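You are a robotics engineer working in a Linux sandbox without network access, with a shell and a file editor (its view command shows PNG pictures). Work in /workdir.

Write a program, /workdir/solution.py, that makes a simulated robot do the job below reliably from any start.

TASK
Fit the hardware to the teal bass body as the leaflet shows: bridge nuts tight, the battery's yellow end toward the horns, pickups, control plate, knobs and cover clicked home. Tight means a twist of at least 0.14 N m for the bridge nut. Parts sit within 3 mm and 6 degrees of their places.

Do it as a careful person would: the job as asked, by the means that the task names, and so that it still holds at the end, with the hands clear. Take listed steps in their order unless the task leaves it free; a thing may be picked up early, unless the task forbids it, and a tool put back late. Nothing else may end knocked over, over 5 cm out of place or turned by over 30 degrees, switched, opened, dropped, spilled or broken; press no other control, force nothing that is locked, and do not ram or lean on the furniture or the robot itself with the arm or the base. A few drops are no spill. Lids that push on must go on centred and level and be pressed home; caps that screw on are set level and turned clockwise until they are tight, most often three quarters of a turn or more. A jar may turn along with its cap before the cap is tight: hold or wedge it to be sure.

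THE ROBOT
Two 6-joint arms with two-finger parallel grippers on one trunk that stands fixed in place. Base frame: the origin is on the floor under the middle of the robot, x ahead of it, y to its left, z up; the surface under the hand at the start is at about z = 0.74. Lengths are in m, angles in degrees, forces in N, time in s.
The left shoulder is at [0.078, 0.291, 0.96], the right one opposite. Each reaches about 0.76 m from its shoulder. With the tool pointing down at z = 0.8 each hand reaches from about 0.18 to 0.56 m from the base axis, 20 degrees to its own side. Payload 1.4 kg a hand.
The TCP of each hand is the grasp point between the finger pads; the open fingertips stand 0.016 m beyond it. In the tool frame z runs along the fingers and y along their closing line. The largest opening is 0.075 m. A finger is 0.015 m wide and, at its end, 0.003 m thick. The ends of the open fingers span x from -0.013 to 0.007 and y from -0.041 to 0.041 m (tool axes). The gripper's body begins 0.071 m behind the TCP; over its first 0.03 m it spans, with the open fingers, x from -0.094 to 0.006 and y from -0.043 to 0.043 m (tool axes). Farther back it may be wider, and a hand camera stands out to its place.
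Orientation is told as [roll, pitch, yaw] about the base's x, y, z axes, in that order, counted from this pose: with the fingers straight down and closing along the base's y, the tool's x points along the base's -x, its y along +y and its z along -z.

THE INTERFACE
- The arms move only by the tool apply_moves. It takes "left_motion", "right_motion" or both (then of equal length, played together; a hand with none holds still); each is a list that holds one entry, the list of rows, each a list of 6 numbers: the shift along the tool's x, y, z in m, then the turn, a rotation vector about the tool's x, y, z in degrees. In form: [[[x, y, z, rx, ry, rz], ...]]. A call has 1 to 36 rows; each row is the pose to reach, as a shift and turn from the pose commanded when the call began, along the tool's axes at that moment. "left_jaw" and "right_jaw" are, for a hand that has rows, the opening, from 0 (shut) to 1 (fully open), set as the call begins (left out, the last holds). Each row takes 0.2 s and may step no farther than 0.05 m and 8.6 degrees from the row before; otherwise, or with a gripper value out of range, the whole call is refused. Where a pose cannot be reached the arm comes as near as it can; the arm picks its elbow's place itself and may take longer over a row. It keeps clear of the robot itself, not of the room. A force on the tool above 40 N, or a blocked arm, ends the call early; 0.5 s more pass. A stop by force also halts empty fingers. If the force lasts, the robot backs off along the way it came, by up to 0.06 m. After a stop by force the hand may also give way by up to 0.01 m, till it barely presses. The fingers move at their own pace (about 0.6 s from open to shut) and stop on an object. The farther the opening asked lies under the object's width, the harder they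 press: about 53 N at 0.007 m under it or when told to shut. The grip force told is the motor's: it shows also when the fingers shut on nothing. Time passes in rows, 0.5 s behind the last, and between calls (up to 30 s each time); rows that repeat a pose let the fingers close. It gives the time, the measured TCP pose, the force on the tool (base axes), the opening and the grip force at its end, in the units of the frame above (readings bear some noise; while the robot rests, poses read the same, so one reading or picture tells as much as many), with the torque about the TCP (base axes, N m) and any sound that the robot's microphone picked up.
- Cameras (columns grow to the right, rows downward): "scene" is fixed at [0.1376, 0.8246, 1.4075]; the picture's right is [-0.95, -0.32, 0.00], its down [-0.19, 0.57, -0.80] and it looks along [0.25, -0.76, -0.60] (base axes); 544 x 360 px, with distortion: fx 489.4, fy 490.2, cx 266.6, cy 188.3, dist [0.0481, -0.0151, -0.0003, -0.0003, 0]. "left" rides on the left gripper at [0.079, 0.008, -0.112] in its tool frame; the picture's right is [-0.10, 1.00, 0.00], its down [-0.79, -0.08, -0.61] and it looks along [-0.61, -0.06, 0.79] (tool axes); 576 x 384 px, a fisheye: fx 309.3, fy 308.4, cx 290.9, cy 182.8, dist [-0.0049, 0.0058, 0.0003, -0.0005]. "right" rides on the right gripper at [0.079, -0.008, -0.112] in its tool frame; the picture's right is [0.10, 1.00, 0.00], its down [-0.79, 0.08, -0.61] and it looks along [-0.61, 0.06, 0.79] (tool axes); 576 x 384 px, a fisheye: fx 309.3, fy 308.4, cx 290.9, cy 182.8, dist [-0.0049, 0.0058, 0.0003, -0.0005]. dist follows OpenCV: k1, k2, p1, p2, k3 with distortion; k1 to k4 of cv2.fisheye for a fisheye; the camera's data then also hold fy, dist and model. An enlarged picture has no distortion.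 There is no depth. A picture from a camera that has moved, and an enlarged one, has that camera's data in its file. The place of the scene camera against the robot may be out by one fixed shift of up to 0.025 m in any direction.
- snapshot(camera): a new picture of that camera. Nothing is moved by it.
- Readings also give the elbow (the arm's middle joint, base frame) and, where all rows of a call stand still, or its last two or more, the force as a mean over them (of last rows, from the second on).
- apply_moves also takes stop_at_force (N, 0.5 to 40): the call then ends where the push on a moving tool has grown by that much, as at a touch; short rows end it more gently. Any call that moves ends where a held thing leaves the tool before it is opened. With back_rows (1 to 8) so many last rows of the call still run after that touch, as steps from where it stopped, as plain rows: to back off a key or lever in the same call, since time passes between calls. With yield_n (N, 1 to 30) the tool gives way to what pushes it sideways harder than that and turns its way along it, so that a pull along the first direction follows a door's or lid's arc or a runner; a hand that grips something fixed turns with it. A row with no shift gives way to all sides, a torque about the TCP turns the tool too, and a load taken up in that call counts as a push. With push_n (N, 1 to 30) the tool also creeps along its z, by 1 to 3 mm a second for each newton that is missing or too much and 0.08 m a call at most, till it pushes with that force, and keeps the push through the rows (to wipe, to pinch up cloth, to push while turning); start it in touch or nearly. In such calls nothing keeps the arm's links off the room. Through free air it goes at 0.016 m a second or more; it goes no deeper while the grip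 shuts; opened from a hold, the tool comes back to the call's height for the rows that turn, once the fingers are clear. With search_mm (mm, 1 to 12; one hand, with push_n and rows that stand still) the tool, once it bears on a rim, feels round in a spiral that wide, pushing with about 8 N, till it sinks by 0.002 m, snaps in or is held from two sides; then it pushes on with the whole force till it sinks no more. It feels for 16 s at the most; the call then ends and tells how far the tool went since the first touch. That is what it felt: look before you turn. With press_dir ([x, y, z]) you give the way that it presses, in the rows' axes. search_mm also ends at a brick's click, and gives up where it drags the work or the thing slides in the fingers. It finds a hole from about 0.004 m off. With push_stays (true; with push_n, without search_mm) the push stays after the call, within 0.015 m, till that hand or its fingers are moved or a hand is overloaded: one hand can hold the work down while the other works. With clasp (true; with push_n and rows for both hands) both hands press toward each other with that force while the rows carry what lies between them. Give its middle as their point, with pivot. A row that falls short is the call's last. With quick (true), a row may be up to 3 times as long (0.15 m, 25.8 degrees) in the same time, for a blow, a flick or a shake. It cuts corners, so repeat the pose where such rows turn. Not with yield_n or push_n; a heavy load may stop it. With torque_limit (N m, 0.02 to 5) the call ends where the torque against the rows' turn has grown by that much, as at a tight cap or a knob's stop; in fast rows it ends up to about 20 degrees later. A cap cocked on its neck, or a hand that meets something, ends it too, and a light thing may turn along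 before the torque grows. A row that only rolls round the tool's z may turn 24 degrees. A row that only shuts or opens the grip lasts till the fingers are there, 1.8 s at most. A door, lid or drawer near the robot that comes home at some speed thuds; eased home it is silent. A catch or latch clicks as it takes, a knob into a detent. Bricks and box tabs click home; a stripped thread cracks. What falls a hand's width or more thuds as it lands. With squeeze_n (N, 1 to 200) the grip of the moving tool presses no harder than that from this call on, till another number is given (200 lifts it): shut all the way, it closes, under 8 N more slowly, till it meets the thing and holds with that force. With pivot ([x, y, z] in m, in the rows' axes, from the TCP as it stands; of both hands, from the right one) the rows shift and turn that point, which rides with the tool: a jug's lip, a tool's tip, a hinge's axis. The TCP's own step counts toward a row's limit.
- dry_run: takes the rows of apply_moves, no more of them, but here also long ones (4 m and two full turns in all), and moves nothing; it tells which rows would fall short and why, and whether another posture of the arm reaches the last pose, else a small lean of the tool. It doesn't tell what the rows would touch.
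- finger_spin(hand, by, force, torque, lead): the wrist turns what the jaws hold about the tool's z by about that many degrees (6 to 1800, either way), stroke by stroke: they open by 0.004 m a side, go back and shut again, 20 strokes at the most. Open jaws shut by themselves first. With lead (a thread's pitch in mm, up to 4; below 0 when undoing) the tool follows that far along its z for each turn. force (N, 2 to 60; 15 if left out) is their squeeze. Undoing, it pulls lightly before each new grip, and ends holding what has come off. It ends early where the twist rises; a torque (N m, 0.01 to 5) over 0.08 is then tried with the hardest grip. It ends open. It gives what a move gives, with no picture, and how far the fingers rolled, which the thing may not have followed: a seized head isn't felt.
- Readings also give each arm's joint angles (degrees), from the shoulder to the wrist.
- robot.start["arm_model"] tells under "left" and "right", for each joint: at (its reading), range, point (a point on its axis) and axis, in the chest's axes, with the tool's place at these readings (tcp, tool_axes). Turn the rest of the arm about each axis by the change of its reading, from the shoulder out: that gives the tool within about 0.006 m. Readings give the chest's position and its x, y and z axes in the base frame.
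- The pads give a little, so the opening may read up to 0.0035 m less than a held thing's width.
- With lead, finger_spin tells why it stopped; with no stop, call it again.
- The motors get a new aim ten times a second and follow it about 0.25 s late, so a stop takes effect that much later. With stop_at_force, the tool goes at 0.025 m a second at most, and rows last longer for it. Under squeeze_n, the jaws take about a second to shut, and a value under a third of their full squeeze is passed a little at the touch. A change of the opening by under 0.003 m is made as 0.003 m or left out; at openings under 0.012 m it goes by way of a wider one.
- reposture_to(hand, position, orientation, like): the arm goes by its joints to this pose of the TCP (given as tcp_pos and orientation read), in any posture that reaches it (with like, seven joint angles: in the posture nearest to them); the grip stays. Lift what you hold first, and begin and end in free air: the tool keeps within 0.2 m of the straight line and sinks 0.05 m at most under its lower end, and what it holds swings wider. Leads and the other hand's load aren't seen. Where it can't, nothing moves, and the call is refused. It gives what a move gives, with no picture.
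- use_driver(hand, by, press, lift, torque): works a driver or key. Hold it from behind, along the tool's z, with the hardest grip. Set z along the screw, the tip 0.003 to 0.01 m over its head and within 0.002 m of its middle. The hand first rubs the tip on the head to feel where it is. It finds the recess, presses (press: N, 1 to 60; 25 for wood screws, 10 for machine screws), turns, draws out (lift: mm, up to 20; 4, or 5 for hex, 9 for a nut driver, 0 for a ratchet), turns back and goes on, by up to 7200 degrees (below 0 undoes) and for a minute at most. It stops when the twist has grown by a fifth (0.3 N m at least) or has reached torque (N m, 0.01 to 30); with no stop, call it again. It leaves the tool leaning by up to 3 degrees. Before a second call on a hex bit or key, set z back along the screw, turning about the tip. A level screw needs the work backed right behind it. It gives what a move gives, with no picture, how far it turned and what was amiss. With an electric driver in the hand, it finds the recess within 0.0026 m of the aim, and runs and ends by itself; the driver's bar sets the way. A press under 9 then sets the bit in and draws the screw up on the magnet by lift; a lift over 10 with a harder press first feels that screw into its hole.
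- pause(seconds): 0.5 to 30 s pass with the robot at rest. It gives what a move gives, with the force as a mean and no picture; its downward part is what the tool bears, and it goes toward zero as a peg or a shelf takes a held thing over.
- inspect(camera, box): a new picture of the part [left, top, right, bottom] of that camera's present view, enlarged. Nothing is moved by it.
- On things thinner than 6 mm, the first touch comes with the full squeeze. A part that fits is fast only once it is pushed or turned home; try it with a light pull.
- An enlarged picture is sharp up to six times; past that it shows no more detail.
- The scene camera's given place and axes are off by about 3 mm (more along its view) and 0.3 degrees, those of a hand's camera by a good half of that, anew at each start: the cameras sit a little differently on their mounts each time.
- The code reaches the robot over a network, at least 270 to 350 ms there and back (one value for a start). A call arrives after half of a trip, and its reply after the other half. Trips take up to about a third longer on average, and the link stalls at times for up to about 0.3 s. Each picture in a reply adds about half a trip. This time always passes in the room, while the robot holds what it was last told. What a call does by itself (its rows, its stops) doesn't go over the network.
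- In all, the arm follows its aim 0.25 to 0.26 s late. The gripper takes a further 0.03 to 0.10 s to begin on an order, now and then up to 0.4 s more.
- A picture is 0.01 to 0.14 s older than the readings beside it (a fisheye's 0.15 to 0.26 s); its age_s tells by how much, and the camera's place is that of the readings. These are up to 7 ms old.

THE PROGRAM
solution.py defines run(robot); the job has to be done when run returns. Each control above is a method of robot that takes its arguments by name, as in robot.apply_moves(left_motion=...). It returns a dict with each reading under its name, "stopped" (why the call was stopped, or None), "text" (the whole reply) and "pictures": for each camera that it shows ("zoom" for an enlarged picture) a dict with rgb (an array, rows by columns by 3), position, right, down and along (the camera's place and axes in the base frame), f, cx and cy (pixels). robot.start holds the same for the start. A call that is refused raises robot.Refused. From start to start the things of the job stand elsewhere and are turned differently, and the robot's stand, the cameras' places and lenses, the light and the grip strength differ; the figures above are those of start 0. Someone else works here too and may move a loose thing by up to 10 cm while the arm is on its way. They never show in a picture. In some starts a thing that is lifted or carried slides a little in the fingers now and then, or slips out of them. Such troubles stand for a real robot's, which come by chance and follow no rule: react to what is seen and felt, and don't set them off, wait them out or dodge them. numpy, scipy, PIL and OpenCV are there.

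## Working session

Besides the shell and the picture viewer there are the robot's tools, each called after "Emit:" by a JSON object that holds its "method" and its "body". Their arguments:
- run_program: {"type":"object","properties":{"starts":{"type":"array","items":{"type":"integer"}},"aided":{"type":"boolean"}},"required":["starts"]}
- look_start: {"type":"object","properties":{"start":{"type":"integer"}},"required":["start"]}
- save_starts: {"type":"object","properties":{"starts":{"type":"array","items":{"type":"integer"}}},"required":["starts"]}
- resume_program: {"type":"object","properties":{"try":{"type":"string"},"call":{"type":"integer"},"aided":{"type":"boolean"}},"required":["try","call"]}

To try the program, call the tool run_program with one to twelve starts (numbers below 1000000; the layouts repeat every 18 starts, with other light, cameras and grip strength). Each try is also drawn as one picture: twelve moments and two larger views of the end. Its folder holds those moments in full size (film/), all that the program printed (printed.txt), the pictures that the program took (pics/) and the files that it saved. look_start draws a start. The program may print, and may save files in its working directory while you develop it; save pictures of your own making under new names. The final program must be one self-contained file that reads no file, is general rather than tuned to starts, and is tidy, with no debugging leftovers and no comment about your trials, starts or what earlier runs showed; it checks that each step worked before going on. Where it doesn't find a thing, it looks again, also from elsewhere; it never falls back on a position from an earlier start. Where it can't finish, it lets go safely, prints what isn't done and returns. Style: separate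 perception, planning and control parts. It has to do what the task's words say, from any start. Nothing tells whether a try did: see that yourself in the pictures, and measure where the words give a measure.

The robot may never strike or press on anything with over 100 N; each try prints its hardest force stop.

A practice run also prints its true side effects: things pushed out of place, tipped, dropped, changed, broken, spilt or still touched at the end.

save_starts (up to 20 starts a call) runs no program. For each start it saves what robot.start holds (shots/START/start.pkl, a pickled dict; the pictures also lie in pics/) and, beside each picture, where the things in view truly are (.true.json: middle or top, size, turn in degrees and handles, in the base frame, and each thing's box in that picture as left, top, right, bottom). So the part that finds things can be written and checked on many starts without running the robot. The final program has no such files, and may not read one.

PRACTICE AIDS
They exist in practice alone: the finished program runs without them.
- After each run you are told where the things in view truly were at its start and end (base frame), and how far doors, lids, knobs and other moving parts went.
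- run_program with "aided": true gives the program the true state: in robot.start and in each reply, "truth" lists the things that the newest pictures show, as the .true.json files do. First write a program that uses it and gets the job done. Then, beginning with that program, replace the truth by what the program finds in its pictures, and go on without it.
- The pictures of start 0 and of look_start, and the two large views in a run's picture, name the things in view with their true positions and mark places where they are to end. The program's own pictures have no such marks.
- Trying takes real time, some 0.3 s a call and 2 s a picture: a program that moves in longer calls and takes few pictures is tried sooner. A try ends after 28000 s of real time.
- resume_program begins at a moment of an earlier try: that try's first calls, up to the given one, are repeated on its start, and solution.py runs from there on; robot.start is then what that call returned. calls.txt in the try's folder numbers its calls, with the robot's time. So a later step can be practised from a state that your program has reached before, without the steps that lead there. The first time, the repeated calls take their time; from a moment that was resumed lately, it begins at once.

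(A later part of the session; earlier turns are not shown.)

```bash
cd /workdir && cat src/40_models.py src/44_parts.py src/50_views.py
```

```text
# ======================================================================================
# Models: the hand, the bass body and its hardware
# ======================================================================================

TIP = 0.016
OPEN = 0.075

# Sections of a finger (mm): tool z, far and near edge along x, inner and outer face along y.
FINGER_SECTIONS = [(15, -6.9, 7.2, 0.1, 2.35), (-10.6, -25.2, 7.2, 0.1, 6.8),
                   (-27, -41.2, 7.2, 1.5, 13.5), (-43, -70.4, 2.3, 3.1, 23.9),
                   (-62, -95, 7, 3.1, 26)]


def finger_shape(side, sections):
    return Shape([Solid([(x, side * y, z) for z, far, near, inner, outer in pair
                         for x in (far, near) for y in (inner, outer)], "black")
                  for pair in zip(sections, sections[1:])], step=1.5, creases=0)


FINGERS = {side: finger_shape(side, FINGER_SECTIONS) for side in (1, -1)}
FINGER_ENDS = {side: finger_shape(side, FINGER_SECTIONS[:3]) for side in (1, -1)}
RAILS = Shape([Solid(brick(104, 90, -100, -61, x=-44), "black")], step=50)


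def hand_solids(opening):
    """What a hand's own camera sees of it, in the tool's frame."""
    return [(FINGERS[s], shift(0, s * opening / 2, 0)) for s in (1, -1)] + [(RAILS, np.eye(4))]


def spline(points, parts=4):
    points, count = np.array(points, float), len(points)
    run = np.r_[0, np.cumsum(np.linalg.norm(np.diff(points, axis=0), axis=1) ** 0.5)]
    at = np.interp(np.linspace(0, count - 1, parts * (count - 1) + 1), np.arange(count), run)
    return CubicSpline(run, points)(at)


# The body's frame has its origin in the top face and x toward the horns.
BODY_HEIGHT, BODY_FILLET = 0.040, 4.7
BODY_OUTLINE = spline([
    (152.4, 27.7), (146.1, 34.6), (136.7, 42.6), (136.3, 59.2), (149.7, 71.5), (170.5, 80.3),
    (190.5, 87.9), (194.1, 95), (184.1, 103.6), (159.9, 107.3), (125.2, 105.9), (90.5, 99),
    (55.1, 93.9), (19.9, 99.4), (-15.3, 111.2), (-50.3, 123.6), (-89.9, 127), (-124.6, 120.1),
    (-157.6, 97.5), (-181.6, 63.4), (-194, 19.5), (-197.4, -25), (-192.8, -64.2),
    (-175.4, -96.6), (-147.6, -120.7), (-99.8, -132.8), (-60.6, -129.8), (-20.7, -117.9),
    (19.2, -102.9), (54.9, -96.2), (90.3, -101), (119.9, -103.3), (146.9, -99.1),
    (157.3, -90.4), (150.2, -79.8), (135.6, -68.5), (123.7, -54.6), (128.3, -39.4),
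    (141.5, -31.9), (152.4, -30.7)])
NECK_POCKET = np.array([(150, 27.9), (87.5, 27.9), (84.5, 24.9), (84.5, -24.9), (87.5, -27.9),
                        (150, -27.9)])
CAVITIES = [rounded(37.2, 91.2, 3.4, -55.5), rounded(21.2, 91.2, 3.4, 24.5),
            rounded(109.2, 23.2, 4.3, -85.5, -100)]
STUDS, STUD_HEIGHT = [(-135.5, -54), (-135.5, 54)], 20.5
BOX, BOX_HEIGHT = (-75.5, 95), 8

BODY = Shape(
    [Solid(layers(circle(4.8, *stud, 12), 0, STUD_HEIGHT), "chrome") for stud in STUDS]
    + [Solid(brick(56.1, 24.7, 0, BOX_HEIGHT, 0, *BOX), "black")],
    [Mark(layers(cavity, 0), "black") for cavity in CAVITIES]
    + [Mark(layers(BODY_OUTLINE, -BODY_FILLET), "teal", 0.5, closed=False, fillet=BODY_FILLET),
       Mark(layers(NECK_POCKET, 0), weight=0.5, closed=False),
       Mark(layers(rounded(50.5, 19.1, 0, *BOX), BOX_HEIGHT), "black")], step=2.5)
BODY_BLOCK = Shape([Solid(layers(BODY_OUTLINE[::4] * 1.03, -40, 0))], step=50)


# The mat's frame has its origin in the top face, 159 mm behind the front edge, and x toward
# the leaflet. The platform is the robot's own, in the base frame.
TABLE_TOP, MAT_TOP = 0.74, 0.752
BODY_TOP = MAT_TOP + BODY_HEIGHT
MAT = Shape([Solid(brick(525, 779, -12, 0, x=103.5))], step=6, creases=1)
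LEAFLET = Shape([Solid([(x, y, z) for x, z in ((171.4, 0), (325.5, 272.5), (360, 0))
                        for y in (-211, 211)])], step=6, creases=1)
MAT_LINES = Shape(LEAFLET.solids, [Mark(layers(rounded(517, 771, 0, 103.5), 0), "grey")], 6, 1)
SURROUNDINGS = Shape([Solid(brick(700, 500, -12, 70, x=100, y=side * 820)) for side in (1, -1)]
                     + [Solid(brick(500, 2000, -12, 270, x=630))], step=200)
PLATFORM = Shape([Solid(brick(300, 900, 820, 880))]
                 + [Solid(layers(circle(100, 60, y, 12), 880, 1000)) for y in (-300, 300)], step=200)


@dataclass(eq=False)
class Kind:
    """One sort of hardware. Its frame stands at the middle of its underside when it is fitted.

    seats: its places in the body's frame (x, y, z in mm).
    entry: how far above its seat it begins to enter (mm).
    let_go: how far above its seat it is far enough in to be let go (mm).
    grips: the ways to hold it, each a closing line, a width and points between the pads (mm).
    faces: its directions that can point up when it lies at rest.
    twins: the turns that leave it looking the same.
    """
    name: str
    shape: Shape
    seats: list
    entry: float
    let_go: float
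    grips: list
    faces: list
    twins: np.ndarray
    round: bool = False

    @cached_property
    def middle(self):
        return (self.shape.hull.min(0) + self.shape.hull.max(0)) / 2

    def seat(self, number, height=0.0):
        return shift(np.array(self.seats[number], float) * MM + height * Z)


def turns(count):
    return turn(Z, np.arange(count) * 360 / count)


def spots(diameter, xs, ys, height, material, weight):
    return [Mark(layers(circle(diameter, x, y, 12), height), material, weight)
            for x in xs for y in ys]


def underside(diameter, material):
    return Mark(layers(circle(diameter, sides=12)[::-1], 0), material, normal=(0, 0, -1))


def pickup(name, length, material, poles, x):
    shape = Shape([Solid(layers(rounded(length, 90, 3.2), 0, 31.5), material)],
                  spots(6.1, poles, STRINGS, 31.5, "spot" if material == "black" else "any", 0.7),
                  creases=0.5 if material == "black" else 0.2)
    grips = [(X, length, [(0, y, z) for y, z in ((0, 16), (0, 25), (22, 16), (22, 24))]),
             (Z, 31.5, [(0, y, 15.7) for y in (0, 22)])]
    return Kind(name, shape, [(x, 0, -20)], 20, 6, grips, [Z, -Z, X, Y], turns(2))


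STRINGS = (-28.5, -9.5, 9.5, 28.5)
SHAFTS = (-40, 0, 40)

WIDE_PICKUP = pickup("wide pickup", 35.8, "black", (-8, 8), -55.5)
SLIM_PICKUP = pickup("slim pickup", 20, "cream", (0,), 24.5)
BRIDGE = Kind(
    "bridge",
    Shape([Solid(layers(rounded(26, 130, 3.2), 0, 11), "chrome"),
           Solid(layers(rounded(35, 80, 3.2, -17.5), 0, 11), "chrome")],
          spots(7, (0,), (-54, 54), 11, "black", 2) + spots(5.8, (-26,), STRINGS, 11, "black", 2)
          + [Mark(layers(rounded(17, 15.5, 0, 0, y), 11), weight=0.5) for y in STRINGS]),
    [(-135.5, 0, 0)], STUD_HEIGHT, 3, [(X, 48, [(-11, 0, 6.5), (-11, 0, 8)])], [Z], turns(1))
NUT = Kind(
    "bridge nut",
    Shape([Solid(layers(circle(23.7), 4.2, 13.8), "black"),
           Solid(layers(circle(13.8), 0, 4.2), "black")],
          spots(6.6, (0,), (0,), 14, "any", 1.5) + [underside(6.8, "any")], step=1, creases=1),
    [(x, y, 11) for x, y in STUDS], STUD_HEIGHT - 11, 0,
    [(Y, 23.7, [(0, 0, 9)])], [Z, -Z, X, -X], turns(24), round=True)
SADDLE = Kind(
    "saddle",
    Shape([Solid(brick(16, 14.6, 0, 19.2, 1.2), "brass", 1.2),
           Solid(brick(15.6, 2.4, 18, 20), "brass")], step=1, creases=0.15),
    [(-135.5, y, 4) for y in STRINGS], 7, 3,
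    [(X, 16, [(0, 0, 10), (0, 0, 14)]), (Y, 14.6, [(0, 0, 10)]), (Z, 20, [(0, 0, 10)])],
    [Z, X, Y], turns(2))
PLATE = Kind(
    "control plate",
    Shape([Solid(layers(rounded(122, 29.8, 7.7), 19.6, 22.2), "chrome"),
           Solid(layers(rounded(108, 22, 4.5), 0, 19.6), "steel")]
          + [Solid(layers(circle(5.8, x, 0, 12), 22.2, 36.2), "brass") for x in SHAFTS]),
    [(-85.5, -100, -19.6)], 19.6, 8,
    [(Y, 29.8, [(0, 0, 21)]), (X, 45.8, [(20, 0, 30)]), (Z, 22.2, [(20, 0, 11.1)])],
    [Z, unit([0, 19.6, 3.9])], turns(2))
KNOB = Kind(
    "knob",
    Shape([Solid(layers(circle(19.1), 0, 12.3), "black"),
           Solid(np.vstack([layers(circle(19.05), 12.3, 15.4), layers(circle(15.8), 17.1),
                            layers(circle(11), 18.5), layers(circle(4), 19)]), "chrome")],
          [underside(7.4, "any")], step=1),
    [(-85.5 + x, -100, 4) for x in SHAFTS], 12.6, 6,
    [(Y, 19, [(0, 0, 8)])], [Z, -Z, X, -X], turns(24), round=True)
BATTERY = Kind(
    "battery",
    Shape([Solid(brick(33.5, 17, 0, 26, 0.7, -7.25), "blue", 0.7),
           Solid(brick(11.8, 17, 0, 26, 0.7, 15.4), "yellow", 0.7)]
          + [Solid([(x, y, z + dz) for y, dz in circle(7, sides=12) for x in (21.3, 24)], "chrome")
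             for z in (6.75, 19.25)], step=1.5),
    [(*BOX, -20)], 28, 18,
    [(Y, 17, [(-1, 0, z) for z in (5, 13, 21)]), (X, 48, [(0, 0, 19.25), (0, 0, 6.75)]), (Z, 26, [(-1, 0, 13)])],
    [Z, Y, -X], np.array([np.eye(4), shift(0, 0, 0.026) @ turn(X, 180)]))
COVER = Kind(
    "battery cover",
    Shape([Solid(brick(63, 31.5, 0, 12), "black")]),
    [(*BOX, 0)], 8, 4, [(Y, 31.5, [(0, 0, z) for z in (3, 6, 9)]), (X, 63, [(0, 0, z) for z in (3, 6, 9)])], [Z, -Z, Y], turns(2))

LEAFLET_ORDER = (WIDE_PICKUP, SLIM_PICKUP, BRIDGE, NUT, SADDLE, PLATE, KNOB, BATTERY, COVER)


@dataclass(eq=False)
class Part:
    """One piece of hardware and its pose in the base frame."""
    kind: Kind
    pose: np.ndarray

    @property
    def centre(self):
        return apply(self.pose, self.kind.middle)

    @property
    def hull(self):
        return apply(self.pose, self.kind.shape.hull)


# ======================================================================================
# Perception: pictures, and fitting shapes to their edges
# ======================================================================================

class View:
    """A picture with its lens, the camera's place and the things known to block its sight."""

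    def __init__(self, picture):
        self.rgb = np.asarray(picture["rgb"])
        self.size = np.array(self.rgb.shape[1::-1])
        u, _, v = np.linalg.svd(np.array([picture[k] for k in ("right", "down", "along")], float))
        self.pose = frame(*(u @ v), picture["position"])
        self.focal = np.array([picture["f"], picture.get("fy", picture["f"])], float)
        self.centre = np.array([picture["cx"], picture["cy"]], float)
        self.lens, self.dist = picture.get("model"), np.array(picture.get("dist", []), float)
        self.hand = self.read = self.local = None
        self.blockers = []
        self.white = np.ones(3)
        self.cache = {}

    @property
    def eye(self):
        return self.pose[:3, 3]

    def _pixels(self, local):
        x, y, z, k = local[..., 0], local[..., 1], local[..., 2], self.dist
        if self.lens == "fisheye":
            r = np.hypot(x, y) + 1e-12
            t = np.arctan2(r, z)
            gain = t * np.polyval(np.r_[k[::-1], 1], t * t) / r
            return np.stack([x * gain, y * gain], -1) * self.focal + self.centre
        x, y = x / np.maximum(z, 1e-4), y / np.maximum(z, 1e-4)
        if self.lens:
            r = np.minimum(x * x + y * y, 1.5)
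            gain = 1 + r * (k[0] + r * (k[1] + r * k[4]))
            x, y = (x * gain + 2 * k[2] * x * y + k[3] * (r + 2 * x * x),
                    y * gain + 2 * k[3] * x * y + k[2] * (r + 2 * y * y))
        return np.stack([x, y], -1) * self.focal + self.centre

    def project(self, points):
        return self._pixels((np.asarray(points, float) - self.eye) @ self.pose[:3, :3])

    def rays(self, pixels):
        """Directions (base axes) in which these pixels look."""
        flat = (np.asarray(pixels, float) - self.centre) / self.focal
        guess = flat.copy()
        for _ in range(5):
            r = np.linalg.norm(guess, axis=-1, keepdims=True) + 1e-12
            local = np.concatenate([guess * np.sin(r) / r, np.cos(r)] if self.lens == "fisheye"
                                   else [guess, np.ones_like(r)], -1)
            guess += flat - (self._pixels(local) - self.centre) / self.focal
        return unit(local) @ self.pose[:3, :3].T

    def ground(self, pixels, height):
        """Where these pixels lie on the level at that height."""
        rays = self.rays(pixels)
        return self.eye + rays * (height - self.eye[2]) / np.minimum(rays[..., 2:], -0.05)

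    def scale(self, point):
        """Pixels per metre at that point."""
        local = apply(inverse(self.pose), point)
        depth = np.linalg.norm(local) if self.lens == "fisheye" else max(local[2], 0.02)
        return self.focal[0] / depth

    def shows(self, points, border=3, blockers=()):
        pixels = self.project(points)
        seen = ((pixels > border) & (pixels < self.size - 1 - border)).all(-1)
        mine = [(shape, self.pose @ pose, 1.5 * MM) for shape, pose in self.blockers]
        for shape, pose, margin in mine + list(blockers):
            if seen.any():
                back = inverse(pose)
                seen[seen] = ~shape.hides(apply(back, self.eye), apply(back, points[seen]), margin)
        return seen

    def clear(self):
        """The pixels that the camera's own hand does not cover."""
        if "clear" not in self.cache:
            columns, rows = (np.arange(1.5, n, 4) for n in self.size)
            far = self.eye + self.rays(np.stack(np.meshgrid(columns, rows), -1).reshape(-1, 2))
            mask = self.shows(far, 0).reshape(len(rows), -1).astype(np.uint8)
            mask = cv2.erode(mask, np.ones((3, 3), np.uint8))
            self.cache["clear"] = cv2.resize(mask, tuple(self.size.tolist())) > 0
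        return self.cache["clear"]

    def balance(self, white):
        self.white, self.cache = white, {}

    def smooth(self, octave):
        """The picture in balanced colours, blurred for steps of 2 ** octave pixels."""
        if octave not in self.cache:
            image = self.rgb.astype(np.float32) * (self.white.mean() / self.white).astype("f")
            self.cache[octave] = cv2.GaussianBlur(image, (0, 0), 0.55 * 2 ** octave)
        return self.cache[octave]


def sample(image, pixels):
    flat = np.asarray(pixels, np.float32).reshape(-1, 2)
    count = len(flat)
    flat = np.vstack([flat, np.zeros((256 - count % 256, 2), np.float32)]).reshape(-1, 256, 2)
    values = cv2.remap(image, flat, None, cv2.INTER_LINEAR, borderMode=cv2.BORDER_REPLICATE)
    return values.reshape((-1,) + image.shape[2:])[:count].reshape(
        np.shape(pixels)[:-1] + image.shape[2:])


@dataclass
class Match:
    """Edges of a picture found across the edges of a shape: three for each sample."""
    pixels: np.ndarray
    normal: np.ndarray
    slope: np.ndarray
    offset: np.ndarray
    strength: np.ndarray
    weight: np.ndarray
    grain: float


def match_edges(view, shape, pose, span, pivot, blockers=()):
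    """Search the picture within span (m) of each edge; slope is in pixels per m and radian."""
    edges = shape.edges(apply(inverse(pose), view.eye))
    points = apply(pose, edges.points)
    keep = view.shows(points, 3, blockers)
    if keep.sum() < 4:
        return None
    edges, points = edges[keep], points[keep]
    pixels = view.project(points)
    lens = np.stack([view.project(points + 1e-4 * axis) - pixels for axis in (X, Y, Z)], -1) / 1e-4
    scale = np.median(np.linalg.norm(lens, axis=(1, 2))) / np.sqrt(2)
    along = np.einsum("nij,nj->ni", lens, edges.along @ pose[:3, :3].T)
    length = np.linalg.norm(along, axis=1)
    along = unit(along)
    normal = along[:, ::-1] * [1, -1]
    outward = np.einsum("nij,nj->ni", lens, edges.outward @ pose[:3, :3].T)
    normal *= np.where((normal * outward).sum(1, keepdims=True) < 0, -1, 1)
    push = np.einsum("ni,nij->nj", normal, lens)
    slope = np.c_[push, np.cross(points - pivot, push)]

    reach = max(3.0, span * scale)
    octave = int(np.clip(np.log2(reach / 7), 0, 3))
    stride = 2 ** octave
    count = int(np.ceil(reach / stride))
    steps = np.arange(-count - 2, count + 3) * stride
    sideways = np.array([-1, 0, 1]) * np.clip(shape.step * scale / 3, 1, 4)
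    profile = sample(view.smooth(octave), pixels[:, None, None] + steps[:, None, None]
                     * normal[:, None, None] + sideways[:, None] * along[:, None, None]).mean(2)
    change = (profile[:, 2:] - profile[:, :-2]) / 2
    size = np.linalg.norm(change, axis=2) / np.sqrt(3)
    before, here, after = size[:, :-2], size[:, 1:-1], size[:, 2:]
    floor = 1.0 + 0.022 * profile[:, 2:-2].mean(2)
    strength = here ** 2 / (here ** 2 + floor ** 2) * (0.8 + 0.2 * here / (here + 8 * floor))
    strength *= (here >= before) & (here > after)
    strength *= np.where(np.einsum("nsc,nc->ns", change[:, 1:-1], edges.contrast) < 0, 0.15, 1)
    fine = 0.5 * (before - after) / np.minimum(before - 2 * here + after, -1e-6)
    offset = steps[2:-2] + stride * np.clip(fine, -0.5, 0.5)
    best = np.argsort(-strength * np.exp(-0.5 * (offset / reach) ** 2), 1)[:, :3]
    weight = edges.weight * np.minimum(length / scale, 1)
    return Match(pixels, normal, slope, np.take_along_axis(offset, best, 1),
                 np.take_along_axis(strength, best, 1), weight,
                 max(0.6 * stride, 0.12 * MM * scale))


@dataclass
class Fit:
    """A fitted pose, the share of its edges that the pictures bear out, and how sure it is."""
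    pose: np.ndarray
    support: float = 0.0
    length: float = 0.0
    information: np.ndarray = field(default_factory=lambda: np.zeros((6, 6)))


def doubt(position, rotation, axes=np.eye(4)):
    """Information matrix of a pose known to so many mm and degrees along these axes."""
    sigma = np.r_[np.broadcast_to(position, 3) * MM, np.radians(np.broadcast_to(rotation, 3))]
    both = np.kron(np.eye(2), axes[:3, :3])
    return both @ np.diag(sigma ** -2.0) @ both.T


def fit_shape(shape, guess, views, prior, spans, pivot=None, blockers=(), start=None):
    """Move a shape until its edges lie on those of the pictures, searching so many mm."""
    pivot = guess[:3, 3] if pivot is None else pivot

    def placed(move):
        return shift(pivot + move[:3]) @ turn(np.degrees(move[3:])) @ shift(-pivot) @ guess

    move = np.zeros(6)
    if start is not None:
        change = start @ inverse(guess)
        move = np.r_[apply(change, pivot) - pivot, np.radians(twist(change)[3:])]
    result = Fit(placed(move))
    for span in spans:
        matches = [match_edges(view, shape, placed(move), span * MM, pivot + move[:3], blockers)
                   for view in views]
        matches = [match for match in matches if match]
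        if not matches:
            return Fit(placed(move))
        slope, offset, strength, weight = (np.concatenate([getattr(m, k) for m in matches])
                                           for k in ("slope", "offset", "strength", "weight"))
        grain = np.concatenate([np.full(len(m.weight), m.grain) for m in matches])
        wide = span * MM * np.linalg.norm(slope[:, :3], axis=1)
        step = np.zeros(6)
        for share in (0.6, 0.4, 0.25, 0.15, 0.1):
            sigma = np.maximum(share * wide, 1.3 * grain)[:, None]
            miss = offset - (slope @ step)[:, None]
            odds = strength * np.exp(-0.5 * (miss / sigma) ** 2)
            belief = odds / (odds.sum(1, keepdims=True) + 0.25)
            trust = weight / (1.5 * np.maximum(grain, 0.5 * sigma[:, 0])) ** 2
            information = (slope * (trust * belief.sum(1))[:, None]).T @ slope
            pull = slope.T @ (trust * (belief * miss).sum(1)) - prior @ (move + step)
            step += np.linalg.solve(information + prior, pull)
        move += step
        miss = (offset - (slope @ step)[:, None]) / (2 * grain[:, None])
        borne = (strength * np.exp(-0.5 * miss ** 2)).max(1)
        result = Fit(placed(move), borne @ weight / weight.sum(), weight.sum() * shape.step,
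                     information)
    return result
```

```bash
cd /workdir && cat src/54_body.py src/60_terrain.py src/64_grasps.py
```

```text
# ======================================================================================
# Perception: the bass body, and the arms' errors as measured against it
# ======================================================================================

class Grid:
    """Square cells over the workplace; rows run along the base's x."""

    LOW, HIGH = np.array([-0.3, -0.9]), np.array([1.1, 0.9])

    def __init__(self, cell):
        self.cell = cell
        self.shape = tuple(np.round((self.HIGH - self.LOW) / cell).astype(int))

    def place(self, index):
        return self.LOW + (np.asarray(index) + 0.5) * self.cell

    def index(self, points):
        cells = ((points[..., :2] - self.LOW) / self.cell).astype(int)
        return tuple(np.clip(cells[..., k], 0, self.shape[k] - 1) for k in (0, 1))

    def points(self, height):
        places = self.place(np.stack(np.indices(self.shape), -1))
        return np.concatenate([places, np.full(self.shape + (1,), height)], -1)

    def fill(self, image, outline, value):
        cells = (outline[:, :2] - self.LOW) / self.cell - 0.5
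        cv2.fillPoly(image, [np.round(cells[:, ::-1] * 16).astype(np.int32)], value, shift=4)

    def lay_out(self, view, image, height):
        """An image of that view spread over the level at this height; zero where unseen."""
        points = self.points(height)
        ahead = (points - view.eye) @ view.pose[:3, 2] > 0.03
        pixels = np.where(ahead[..., None], view.project(points), -9).astype(np.float32)
        return cv2.remap(image.astype(np.float32), pixels, None, cv2.INTER_LINEAR)


def teal(view):
    red, green, blue = np.moveaxis(view.smooth(0) + 8, -1, 0)
    return (green > 1.15 * red) & (blue > 1.1 * red) & (blue < 1.25 * green) & (green > 40)


def spot_body(views, height):
    """The level pose at which the body's outline and cavities best match the teal in view."""
    grid, half = Grid(0.005), 50
    seen = sum(grid.lay_out(view, view.clear() * (teal(view) - 0.4), height) for view in views)
    best = (0.0, None)
    for yaw in range(0, 360, 5):
        def cells(outline):
            turned = outline * MM @ turn(Z, yaw)[:2, :2].T / grid.cell + half
            return [np.round(turned[:, ::-1] * 16).astype(np.int32)]
        pattern = np.zeros((2 * half + 1,) * 2, np.float32)
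        cv2.polylines(pattern, cells(BODY_OUTLINE), True, -1, 12, shift=4)
        cv2.fillPoly(pattern, cells(BODY_OUTLINE * 1.03), 1, shift=4)
        for hollow in CAVITIES + [NECK_POCKET]:
            cv2.fillPoly(pattern, cells(hollow), -1, shift=4)
        score = cv2.matchTemplate(seen, pattern, cv2.TM_CCORR)
        if score.max() > best[0]:
            x, y = grid.place(np.array(np.unravel_index(score.argmax(), score.shape)) + half)
            best = (score.max(), shift(x, y, height) @ turn(Z, yaw))
    return best[1]


def fit_body(views, guess, position, rotation, blockers=()):
    """Fit the body from a guess that is good to so many mm and degrees."""
    spans = [span for span in (24, 16, 12, 8, 6, 4, 3, 2) if span < 3 * position] + [1.5, 1, 1]
    return fit_shape(BODY, guess, views, doubt(position, rotation), spans, blockers=blockers)


def sight_body(views, guess, position, rotation):
    """The body in these views, from the guess or else by a search; None if it is not there."""
    def trials():
        if guess is not None:
            yield fit_body(views, guess, position, rotation)
        spot = spot_body(views[:1], BODY_TOP)
        if spot is not None:
            for dx, dy in ((0, 0), (1, 1), (-1, -1), (1, -1), (-1, 1)):
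                yield fit_body(views, shift(dx * 0.012, dy * 0.012, 0) @ spot, 20, 4)
    return next((fit for fit in trials() if fit.support > 0.6 and fit.length > 0.35), None)


def guess_mat(body):
    """The mat as it would lie with the body in its middle and the leaflet on the far side."""
    across = body[:3, 1] * np.sign(body[0, 1]) if abs(body[0, 1]) > 0.5 else X
    return shift(body[:3, 3] - BODY_HEIGHT * Z) @ turn(Z, heading(across))


def mat_colour(views, body):
    """The mat's colour in these views, taken all round the body."""
    ring = apply(body, layers(BODY_OUTLINE * 1.2, -BODY_HEIGHT / MM) * MM)
    blockers = [(BODY_BLOCK, body, 0.0)]
    colours = np.vstack([sample(view.rgb, view.project(ring[view.shows(ring, 3, blockers)]))
                         for view in views]).astype(float) + 1
    warmth = colours[:, 0] / colours[:, 2]
    plain = (warmth < np.percentile(warmth, 70)) & (colours[:, 0] > 0.85 * colours[:, 1])
    return np.median(colours[plain], 0) if plain.any() else np.full(3, 128.0)


def wooden(view):
    """How much each pixel has the table's colour, from -1 for the mat's grey to 1."""
    red, green, blue = np.log(np.moveaxis(view.smooth(0), -1, 0) + 4)
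    return np.clip((red - blue - 0.2) / 0.15, -1, 1) * (red > 3.8) * (red > green - 0.08)


def fit_mat(views, body):
    """The level pose at which the mat's rim and the leaflet's sides lie on the pictures."""
    guess, grid, half = guess_mat(body), Grid(0.004), 130
    seen = np.clip(sum(grid.lay_out(view, view.clear() * wooden(view), guess[2, 3])
                       for view in views), -2, 2)
    seen, near = np.pad(seen, half), np.linalg.norm(grid.points(0) - guess[:3, 3] * [1, 1, 0], axis=2)
    best = (-np.inf, guess)
    for yaw in heading(guess[:3, 0]) + np.arange(-10, 10.1, 1.0):
        pattern = np.zeros((2 * half + 1,) * 2, np.float32)
        for grown, value in ((40, 1), (0, -1), (-40, 0)):
            outline = rounded(517 + grown, 771 + grown, 0, 103.5) * MM @ turn(Z, yaw)[:2, :2].T
            cells = np.round((outline[:, ::-1] / grid.cell + half) * 16).astype(np.int32)
            cv2.fillPoly(pattern, [cells], value, shift=4)
        score = np.where(near < 0.1, cv2.matchTemplate(seen, pattern, cv2.TM_CCORR), -np.inf)
        if score.max() > best[0]:
            x, y = grid.place(np.unravel_index(score.argmax(), score.shape))
            best = (score.max(), shift(x, y, guess[2, 3]) @ turn(Z, yaw))
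    return fit_shape(MAT_LINES, best[1], views, doubt((5, 5, 0.1), (0.02, 0.02, 1)),
                     (6, 4, 3, 2, 2), blockers=[(BODY_BLOCK, body, 0.0)])


def fit_mount(views):
    """How a hand's camera truly sits, from views (in the tool's frame) of its own fingers."""
    error = np.eye(4)
    for spans in ((6, 4, 3), (2, 1.5), (1, 0.7), (0.7, 0.5)):
        prior = doubt(2.0, 0.1)
        total, pull = prior.copy(), np.zeros(6)
        for view, opening in views:
            shape = Shape([Solid((solid.corners + [0, side * opening / 2, 0]) / MM, "black")
                           for side in (1, -1) for solid in FINGER_ENDS[side].solids], step=1.5,
                          creases=0)
            fit = fit_shape(shape, np.eye(4), [view], prior, spans, start=error)
            move = twist(fit.pose) * np.repeat([1, np.pi / 180], 3)
            total += fit.information
            pull += (fit.information + prior) @ move
        error = untwist(np.linalg.solve(total, pull) * np.repeat([1, 180 / np.pi], 3))
    return inverse(error)


WORKING = np.array([28.0, 15, 100, 65, 90, 28])


@dataclass
class Sighting:
    """The body's pose in the tool's frame, how sure that is, and what the joints read then."""
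    hand: str
    joints: np.ndarray
    body: np.ndarray
    information: np.ndarray


def calibrate(kinematics, sightings, body):
    """Set both arms' errors so that all sightings agree on one level body.

    Returns the body's pose and each sighting's disagreement, in standard deviations.
    """
    play = np.linalg.inv(doubt(0.4, 0.1))
    whiten = np.array([np.linalg.cholesky(np.linalg.inv(
        4 * np.linalg.inv(s.information + doubt(50, 10)) + play)).T for s in sightings])
    joints, seen = np.array([s.joints for s in sightings]), np.array([s.body for s in sightings])

    def misses(numbers):
        pose = shift(*numbers[:2] * MM, BODY_TOP) @ turn(Z, numbers[2])
        rows, drift = np.zeros((len(sightings), 6)), []
        for hand, errors in zip(HANDS, numbers[3:].reshape(2, -1)):
            arm, mine = kinematics[hand], [s.hand == hand for s in sightings]
            arm.set_errors(errors * arm.SPREAD)
            q = np.vstack([WORKING, joints[mine]])
            tools = arm.forward(q + arm.error(q))
            drift.append((tools[0] - arm.ideal.forward(WORKING))[:3, 3])
            if any(mine):
                placed = tools[1:] @ seen[mine]
                turned = Rotation.from_matrix(placed[:, :3, :3] @ pose[:3, :3].T).as_rotvec()
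                rows[mine] = np.c_[placed[:, :3, 3] - pose[:3, 3], turned]
        return pose, np.einsum("nij,nj->ni", whiten, rows), np.ravel(drift)

    def residuals(numbers):
        _, rows, drift = misses(numbers)
        return np.r_[rows.ravel(), numbers[3:], drift / (5 * MM)]

    first = np.r_[body[:2, 3] / MM, heading(body[:3, 0]),
                  np.concatenate([kinematics[h].errors / Kinematics.SPREAD for h in HANDS])]
    best = least_squares(residuals, first, loss="soft_l1", f_scale=3, ftol=1e-3).x
    pose, rows, _ = misses(best)
    return pose, np.linalg.norm(rows, axis=1)


# ======================================================================================
# Planning: room for the arm
# ======================================================================================

class Terrain:
    """The height of what stands in each cell of the workplace."""

    GRID = Grid(0.002)

    def __init__(self, heights):
        self.heights, self.cache = heights, {}

    @classmethod
    def around(cls, mat, body):
        """The table, the mat, the leaflet, the robot's platform and the bare body."""
        table = np.full(cls.GRID.shape, TABLE_TOP, np.float32)
        ground = cls(table).plus([(MAT, mat), (LEAFLET, mat), (SURROUNDINGS, mat),
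                                  (PLATFORM, np.eye(4))])
        along = unit(np.gradient(BODY_OUTLINE, axis=0))
        outline = BODY_OUTLINE + BODY_FILLET * along[:, ::-1] * [1, -1]
        for points, depth in [(outline, 0)] + [(c, 0.01) for c in CAVITIES + [NECK_POCKET]]:
            cls.GRID.fill(ground.heights, apply(body, layers(points, 0) * MM), body[2, 3] - depth)
        return ground.plus([(BODY, body)])

    def plus(self, placed):
        """This terrain with some shapes standing in it."""
        heights, grid = self.heights.copy(), self.GRID
        for shape, pose in placed:
            for solid in shape.solids:
                corners, pad = apply(pose, solid.corners), solid.radius + grid.cell
                (x0, y0), (x1, y1) = (grid.index(p) for p in (corners.min(0) - pad,
                                                              corners.max(0) + pad))
                places = grid.place(np.stack(np.mgrid[x0:x1 + 1, y0:y1 + 1], -1))
                planes = solid.planes @ inverse(pose)
                rise = np.where(np.abs(planes[:, 2]) < 1e-6, 1e-6, planes[:, 2])
                spare = 0.4 * grid.cell * np.linalg.norm(planes[:, :2], axis=1)
                levels = (spare - planes[:, 3] - places @ planes[:, :2].T) / rise
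                top = np.where(rise > 0, levels, np.inf).min(-1)
                inside = top >= np.where(rise < 0, levels, -np.inf).max(-1)
                patch = heights[x0:x1 + 1, y0:y1 + 1]
                patch[inside] = np.maximum(patch, top)[inside]
        return Terrain(heights)

    def height(self, points, radius=0.0):
        """The greatest height within that radius of each point."""
        cells = round(radius / self.GRID.cell)
        if cells not in self.cache:
            pool = 1 if cells < 5 else 2 if cells < 12 else 4
            heights = cv2.dilate(self.heights, np.ones((pool, pool), np.uint8), anchor=(0, 0))
            disc = cv2.getStructuringElement(cv2.MORPH_ELLIPSE, (2 * (cells // pool) + 1,) * 2)
            self.cache[cells] = Grid(pool * self.GRID.cell), cv2.dilate(heights[::pool, ::pool], disc)
        grid, heights = self.cache[cells]
        return heights[grid.index(points)]

    def clears(self, points, radius, rise=None):
        """Whether all points of each set keep that far from the terrain, sideways and upward."""
        return (points[..., 2] - self.height(points, radius)
                > (radius if rise is None else rise)).all(-1)

    def hides(self, eyes, points):
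        """Whether the terrain stands in the way from an eye to a point."""
        share = np.linspace(0.17, 0.95, 22)[:, None] ** 2
        way = points[..., None, :] + (eyes - points)[..., None, :] * share
        return (way[..., 2] < self.height(way) - 0.002).any(-1)

    def level_room(self, height):
        """For each cell, how far the ground around it stays level at that height."""
        even = (np.abs(self.heights - height) < 0.001).astype(np.uint8)
        return cv2.distanceTransform(even, cv2.DIST_L2, 5) * self.GRID.cell


def dotted(corners, spacing):
    """Points along a line through these corners (mm)."""
    return MM * np.vstack([np.linspace(a, b, 2 + int(np.linalg.norm(np.subtract(b, a)) / spacing))
                           for a, b in zip(corners, corners[1:])])


FINGER_END = np.vstack([dotted([(7, top, -10), (7, tip, 16), (-7, tip, 16), (-25, top, -10)], 4)
                        for tip, top in ((0, 0), (2.4, 6.8))]
                       + [dotted([(0, 3, 12), (-9, 6.8, -10)], 5)])
FINGER_ROOT = np.vstack([dotted([(7, y2, -60), (7, y1, -27), (7, y0, -12), (-27, y0, -12),
                                 (-41, y1, -27), (-70, y2, -41), (-95, y2, -44)], 9)
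                         for y0, y1, y2 in ((0, 1, 3), (7, 13.5, 24))])
HAND_BLOCK = np.vstack([dotted([(7, 45, z), (7, -45, z), (-95, -45, z), (-95, 45, z), (7, 45, z)],
                               14) for z in (-60, -82)])
CAMERA_STALK = dotted([(85, 0, -121), (0, 0, -125)], 20)
HAND_MOTOR = dotted([(-44, 0, -105), (-44, 0, -180)], 25)


def finger_points(tools, points, opening):
    half = np.asarray(opening, float).reshape(-1, 1, 1) / 2 * tools[:, None, :3, 1]
    return np.concatenate([apply(tools, points) + half,
                           apply(tools, points * [1, -1, 1]) - half], 1)


def hand_fits(terrain, tools, opening, margin=0.0):
    """Whether the hand is clear at each of these poses; the fingertips may come very near."""
    opening = np.broadcast_to(opening, len(tools))
    fits = np.ones(len(tools), bool)
    for points, on_finger, radius, rise in (
            (CAMERA_STALK, False, 0.02, 0.02), (HAND_MOTOR, False, 0.038, 0.035),
            (FINGER_END, True, 0.002, 0.0012), (FINGER_ROOT, True, 0.006, 0.004),
            (HAND_BLOCK, False, 0.008, 0.006)):
        placed = (finger_points(tools[fits], points, opening[fits]) if on_finger
                  else apply(tools[fits], points))
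        fits[fits] = terrain.clears(placed, radius + margin, rise + margin)
    return fits


def arm_fits(terrain, arm, q, opening, margin=0.0, load=None):
    """Whether the arm can stand at each of these true angles, clear of everything."""
    fits = arm.slack(q) > 2
    elbow, wrist, palm, tools = arm.links(q[fits])
    share = np.linspace(0, 1, 6)[:, None]
    fore = wrist[:, None, :3, 3] * (1 - share) + elbow[:, None, :3, 3] * share
    motor = apply(palm, np.array([(-0.065, 0, 0), (-0.03, 0, 0), (0, 0, -0.035)]))
    free = terrain.clears(np.concatenate([fore, motor], 1), 0.038 + margin)
    upper = elbow[:, None, :3, 3] * share + arm.base * (1 - share)
    outliers = apply(tools, np.array([CAMERA_STALK[0], (0, 0, 0), (-0.09, 0, -0.06)]))
    free &= np.linalg.norm(upper[:, :, None] - outliers[:, None], axis=-1).min((1, 2)) > 0.08
    if load is not None:
        free &= terrain.clears(apply(tools, load), 0.004 + margin, margin)
    free[free] = hand_fits(terrain, tools[free], np.broadcast_to(opening, len(q))[fits][free],
                           margin)
    fits[fits] = free
    return fits


def between(first, last, step=2.0):
    return np.linspace(first, last, 2 + int(np.abs(last - first).max() / step))


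def plan_route(terrain, arm, start, goal, opening, load=None, margin=0.012):
    """Angles by which the arm passes from start to goal; near either end it may come closer."""
    ends = arm.forward(np.array([start, goal]))

    def free(first, last):
        q = between(first, last, 1.5)
        away = np.min([np.abs(q - end).max(1) for end in (start, goal)], 0)
        return (arm_fits(terrain, arm, q[away > 8], opening, margin, load).all()
                and arm_fits(terrain, arm, q[(away > 2) & (away <= 8)], opening, 0, load).all())

    if free(start, goal):
        return [start, goal]
    rng = np.random.default_rng(0)
    stops = []
    for end, q in zip(ends, (start, goal)):
        inward = unit((arm.base - end[:3, 3]) * [1, 1, 0])
        moves = np.array([up * Z + back * inward for up in (0.03, 0.06, 0.1, 0.15)
                          for back in (0, 0.05, -0.05)])
        moves = np.vstack([moves, -np.outer((0.04, 0.08), end[:3, 2])])
        raised = arm.solve(shift(moves) @ end)
        stops.append([q] + [r for r in raised[arm_fits(terrain, arm, raised, opening, margin, load)]
                            if free(q, r)])
    ways = [[start, a, b, goal] for a in stops[0] for b in stops[1]]
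    for spread in (0, 15, 30):
        if spread:
            ways = [[start, a, (a + b) / 2 + rng.normal([0, -10, 0, 0, 0, 0], spread), b, goal]
                    for a, b in ([ends[rng.integers(len(ends))] for ends in stops]
                                 for _ in range(120))]
        for way in sorted(ways, key=lambda way: np.linalg.norm(np.diff(way, axis=0), axis=1).sum()):
            if all(free(a, b) for a, b in zip(way[1:-2], way[2:-1])):
                return way
    raise Trouble("no clear way for the arm")


def travel(first, last):
    return np.abs((last - first) * [1, 1, 1, 0.7, 0.7, 0.4]).max(-1) / 100


def sight_options(terrain, arm, lens, targets, distances, margin, rng, count=2500):
    """Random postures that aim the hand's camera at the targets, and what each shows of them.

    The lens is a view of the open hand's camera, placed in the tool's frame.
    """
    aims = targets[rng.integers(len(targets), size=(3, count))].mean(0)
    lean = turn(Z, rng.uniform(0, 360, count)) @ turn(X, 50 * np.sqrt(rng.random(count)))
    aside = turn(Y, rng.normal(0, 8, count)) @ turn(X, rng.uniform(-20, -6, count))
    cameras = (shift(aims) @ lean @ shift(0, 0, rng.uniform(*distances, count)) @ DOWN
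               @ turn(Z, rng.uniform(0, 360, count)) @ aside)
    q = arm.solve(cameras @ inverse(lens.pose))
    keep = (arm.slack(q) > 6) & arm_fits(terrain, arm, q, OPEN, margin)
    q, cameras = q[keep][:400], cameras[keep][:400]
    pixels = lens.project(apply(lens.pose @ inverse(cameras), targets))
    shown = ((pixels > 12) & (pixels < lens.size - 12)).all(-1)
    column, row = np.clip(pixels, 0, lens.size - 1).astype(int).transpose(2, 0, 1)
    eyes = cameras[:, None, :3, 3]
    shown &= lens.clear()[row, column] & ~terrain.hides(eyes, targets[None])
    return q, shown, eyes - targets


# ======================================================================================
# Planning: grasps, and the way of a part to its seat
# ======================================================================================

PAD = MM * np.array([(x, 0, z) for z in np.arange(15, -11, -1.3)
                     for x in np.arange(6.5, -6.9 - 0.715 * (15 - z), -1.3)])


@dataclass
class Grasps:
    """Poses of the tool in a part's frame, the widths that they hold and how poorly."""
    tool: np.ndarray
    width: np.ndarray
    cost: np.ndarray


@cache
def grasps_of(kind):
    rows = []
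    for line, width, points in kind.grips:
        for side, point, bite in product((1, -1), points, (3.5, 7, 12)):
            start = np.roll(line, 1)
            tools = (shift(np.array(point) * MM) @ frame(np.cross(side * line, start), side * line, start)
                     @ turn(Y, np.arange(0, 360, 7.5)) @ shift(0, 0, bite * MM - TIP))
            touch = kind.shape.depth(finger_points(tools, PAD, (width - 1.4) * MM)) > 0
            touch = touch.reshape(len(tools), 2, -1)
            count = touch.sum(2)
            middle = touch @ PAD / np.maximum(count, 1)[..., None]
            spread = np.sqrt((touch * ((PAD - middle[:, :, None]) ** 2).sum(-1)).sum(2)
                             / np.maximum(count, 1)).min(1)
            weight = apply(inverse(tools), kind.middle[None])[:, 0]
            lever = np.linalg.norm((weight - middle.mean(1))[:, ::2], axis=1)
            hand = np.concatenate([apply(tools, HAND_BLOCK)] + [
                finger_points(tools, np.vstack([FINGER_END, FINGER_ROOT]), (width + more) * MM)
                for more in (1, 9)], 1)
            clear = kind.shape.depth(hand).max(1) < -0.3 * MM
            cost = (2.5 * MM + 0.08 * lever) / np.maximum(spread, 1e-5) + 1.2 / bite
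            for k in np.flatnonzero(clear & (count.min(1) >= 8) & (cost < 3)):
                rows.append((tools[k], width * MM, cost[k]))
    return Grasps(*(np.array(column) for column in zip(*rows)))


def upward(tools):
    """The steepest direction along which the fingers can come and go without sweeping sideways."""
    line = tools[..., :3, 1]
    return unit(Z - line * line[..., 2:])


def stance_costs(terrain, arm, tools, opening, hover):
    """How awkward it is to come down to each pose from so far above it; infinite if it can't be."""
    costs = np.full(len(tools), np.inf)
    opening = np.broadcast_to(opening, len(tools))
    keep = np.flatnonzero((np.abs(tools[:, 2, 1]) < 0.55) & (tools[:, 2, 2] < 0.1))
    q = arm.solve(tools[keep])
    above = arm.solve(shift(upward(tools[keep]) * hover) @ tools[keep])
    slack = np.minimum(arm.slack(q), arm.slack(above))
    fits = slack > 3
    fits[fits] = arm_fits(terrain, arm, q[fits], opening[keep][fits])
    fits[fits] = arm_fits(terrain, arm, above[fits], opening[keep][fits], 0.004)
    keep, q, slack = keep[fits], q[fits], slack[fits]
    snug = ~hand_fits(terrain, tools[keep], opening[keep], 0.002)
    tilt = angle(tools[keep, :3, 2], -Z)
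    costs[keep] = (4 / slack + (tilt / 55) ** 2 + 3 * np.abs(tools[keep, 2, 1]) + 0.8 * snug)
    return costs


def best_stances(terrain, arm, kind, poses, spare, hover, tips=(0,)):
    """For each pose of a part and each grasp, the cost and the pose of the best stance.

    The part's twins count as the same pose. It may be held tipped about the closing line.
    """
    grasps = grasps_of(kind)
    tools = poses[:, None, None] @ kind.twins[None, None] @ grasps.tool[None, :, None]
    held = inverse(grasps.tool)[None, :, None]
    tipped = []
    for tip in tips:
        turned = tools @ turn(Y, tip)
        if tip:
            before, after = (apply(t @ held, kind.shape.hull[::3]) for t in (tools, turned))
            move = (before - after).mean(-2)
            move[..., 2] = before[..., 2].min(-1) - after[..., 2].min(-1)
            turned = shift(move) @ turned
        tipped.append(turned)
    tools = np.concatenate(tipped, 2)
    opening = np.broadcast_to(grasps.width[:, None] + spare, tools.shape[:3])
    costs = stance_costs(terrain, arm, tools.reshape(-1, 4, 4), opening.ravel(), hover)
    costs = costs.reshape(tools.shape[:3]) + np.repeat(np.abs(tips), len(kind.twins)) / 6
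    best = costs.argmin(2)[..., None]
    return (np.take_along_axis(costs, best, 2)[..., 0],
            np.take_along_axis(tools, best[..., None, None], 2)[:, :, 0])


@dataclass
class Carry:
    """Take a part with the tool at one pose, and bring it to another."""
    hand: str
    width: float
    spare: float
    pick: np.ndarray
    grasp: np.ndarray
    place: np.ndarray
    final: bool
    cost: float


def plan_carry(terrain, arms, part, seat):
    kind, grasps, best = part.kind, grasps_of(part.kind), None
    for hand, arm in arms.items():
        seat_cost, seat_tool = best_stances(terrain, arm, kind, seat[None], 0.004, 0.03)
        for spare, extra in ((0.011, 0), (0.006, 1.0)):
            cost, tool = best_stances(terrain, arm, kind, part.pose[None], spare, 0.035)
            total = cost[0] + 1.5 * seat_cost[0] + grasps.cost + extra
            k = total.argmin()
            if np.isfinite(total[k]) and (best is None or total[k] < best.cost):
                best = Carry(hand, grasps.width[k], spare, tool[0, k], grasps.tool[k],
                             seat_tool[0, k], True, total[k])
    return best
```

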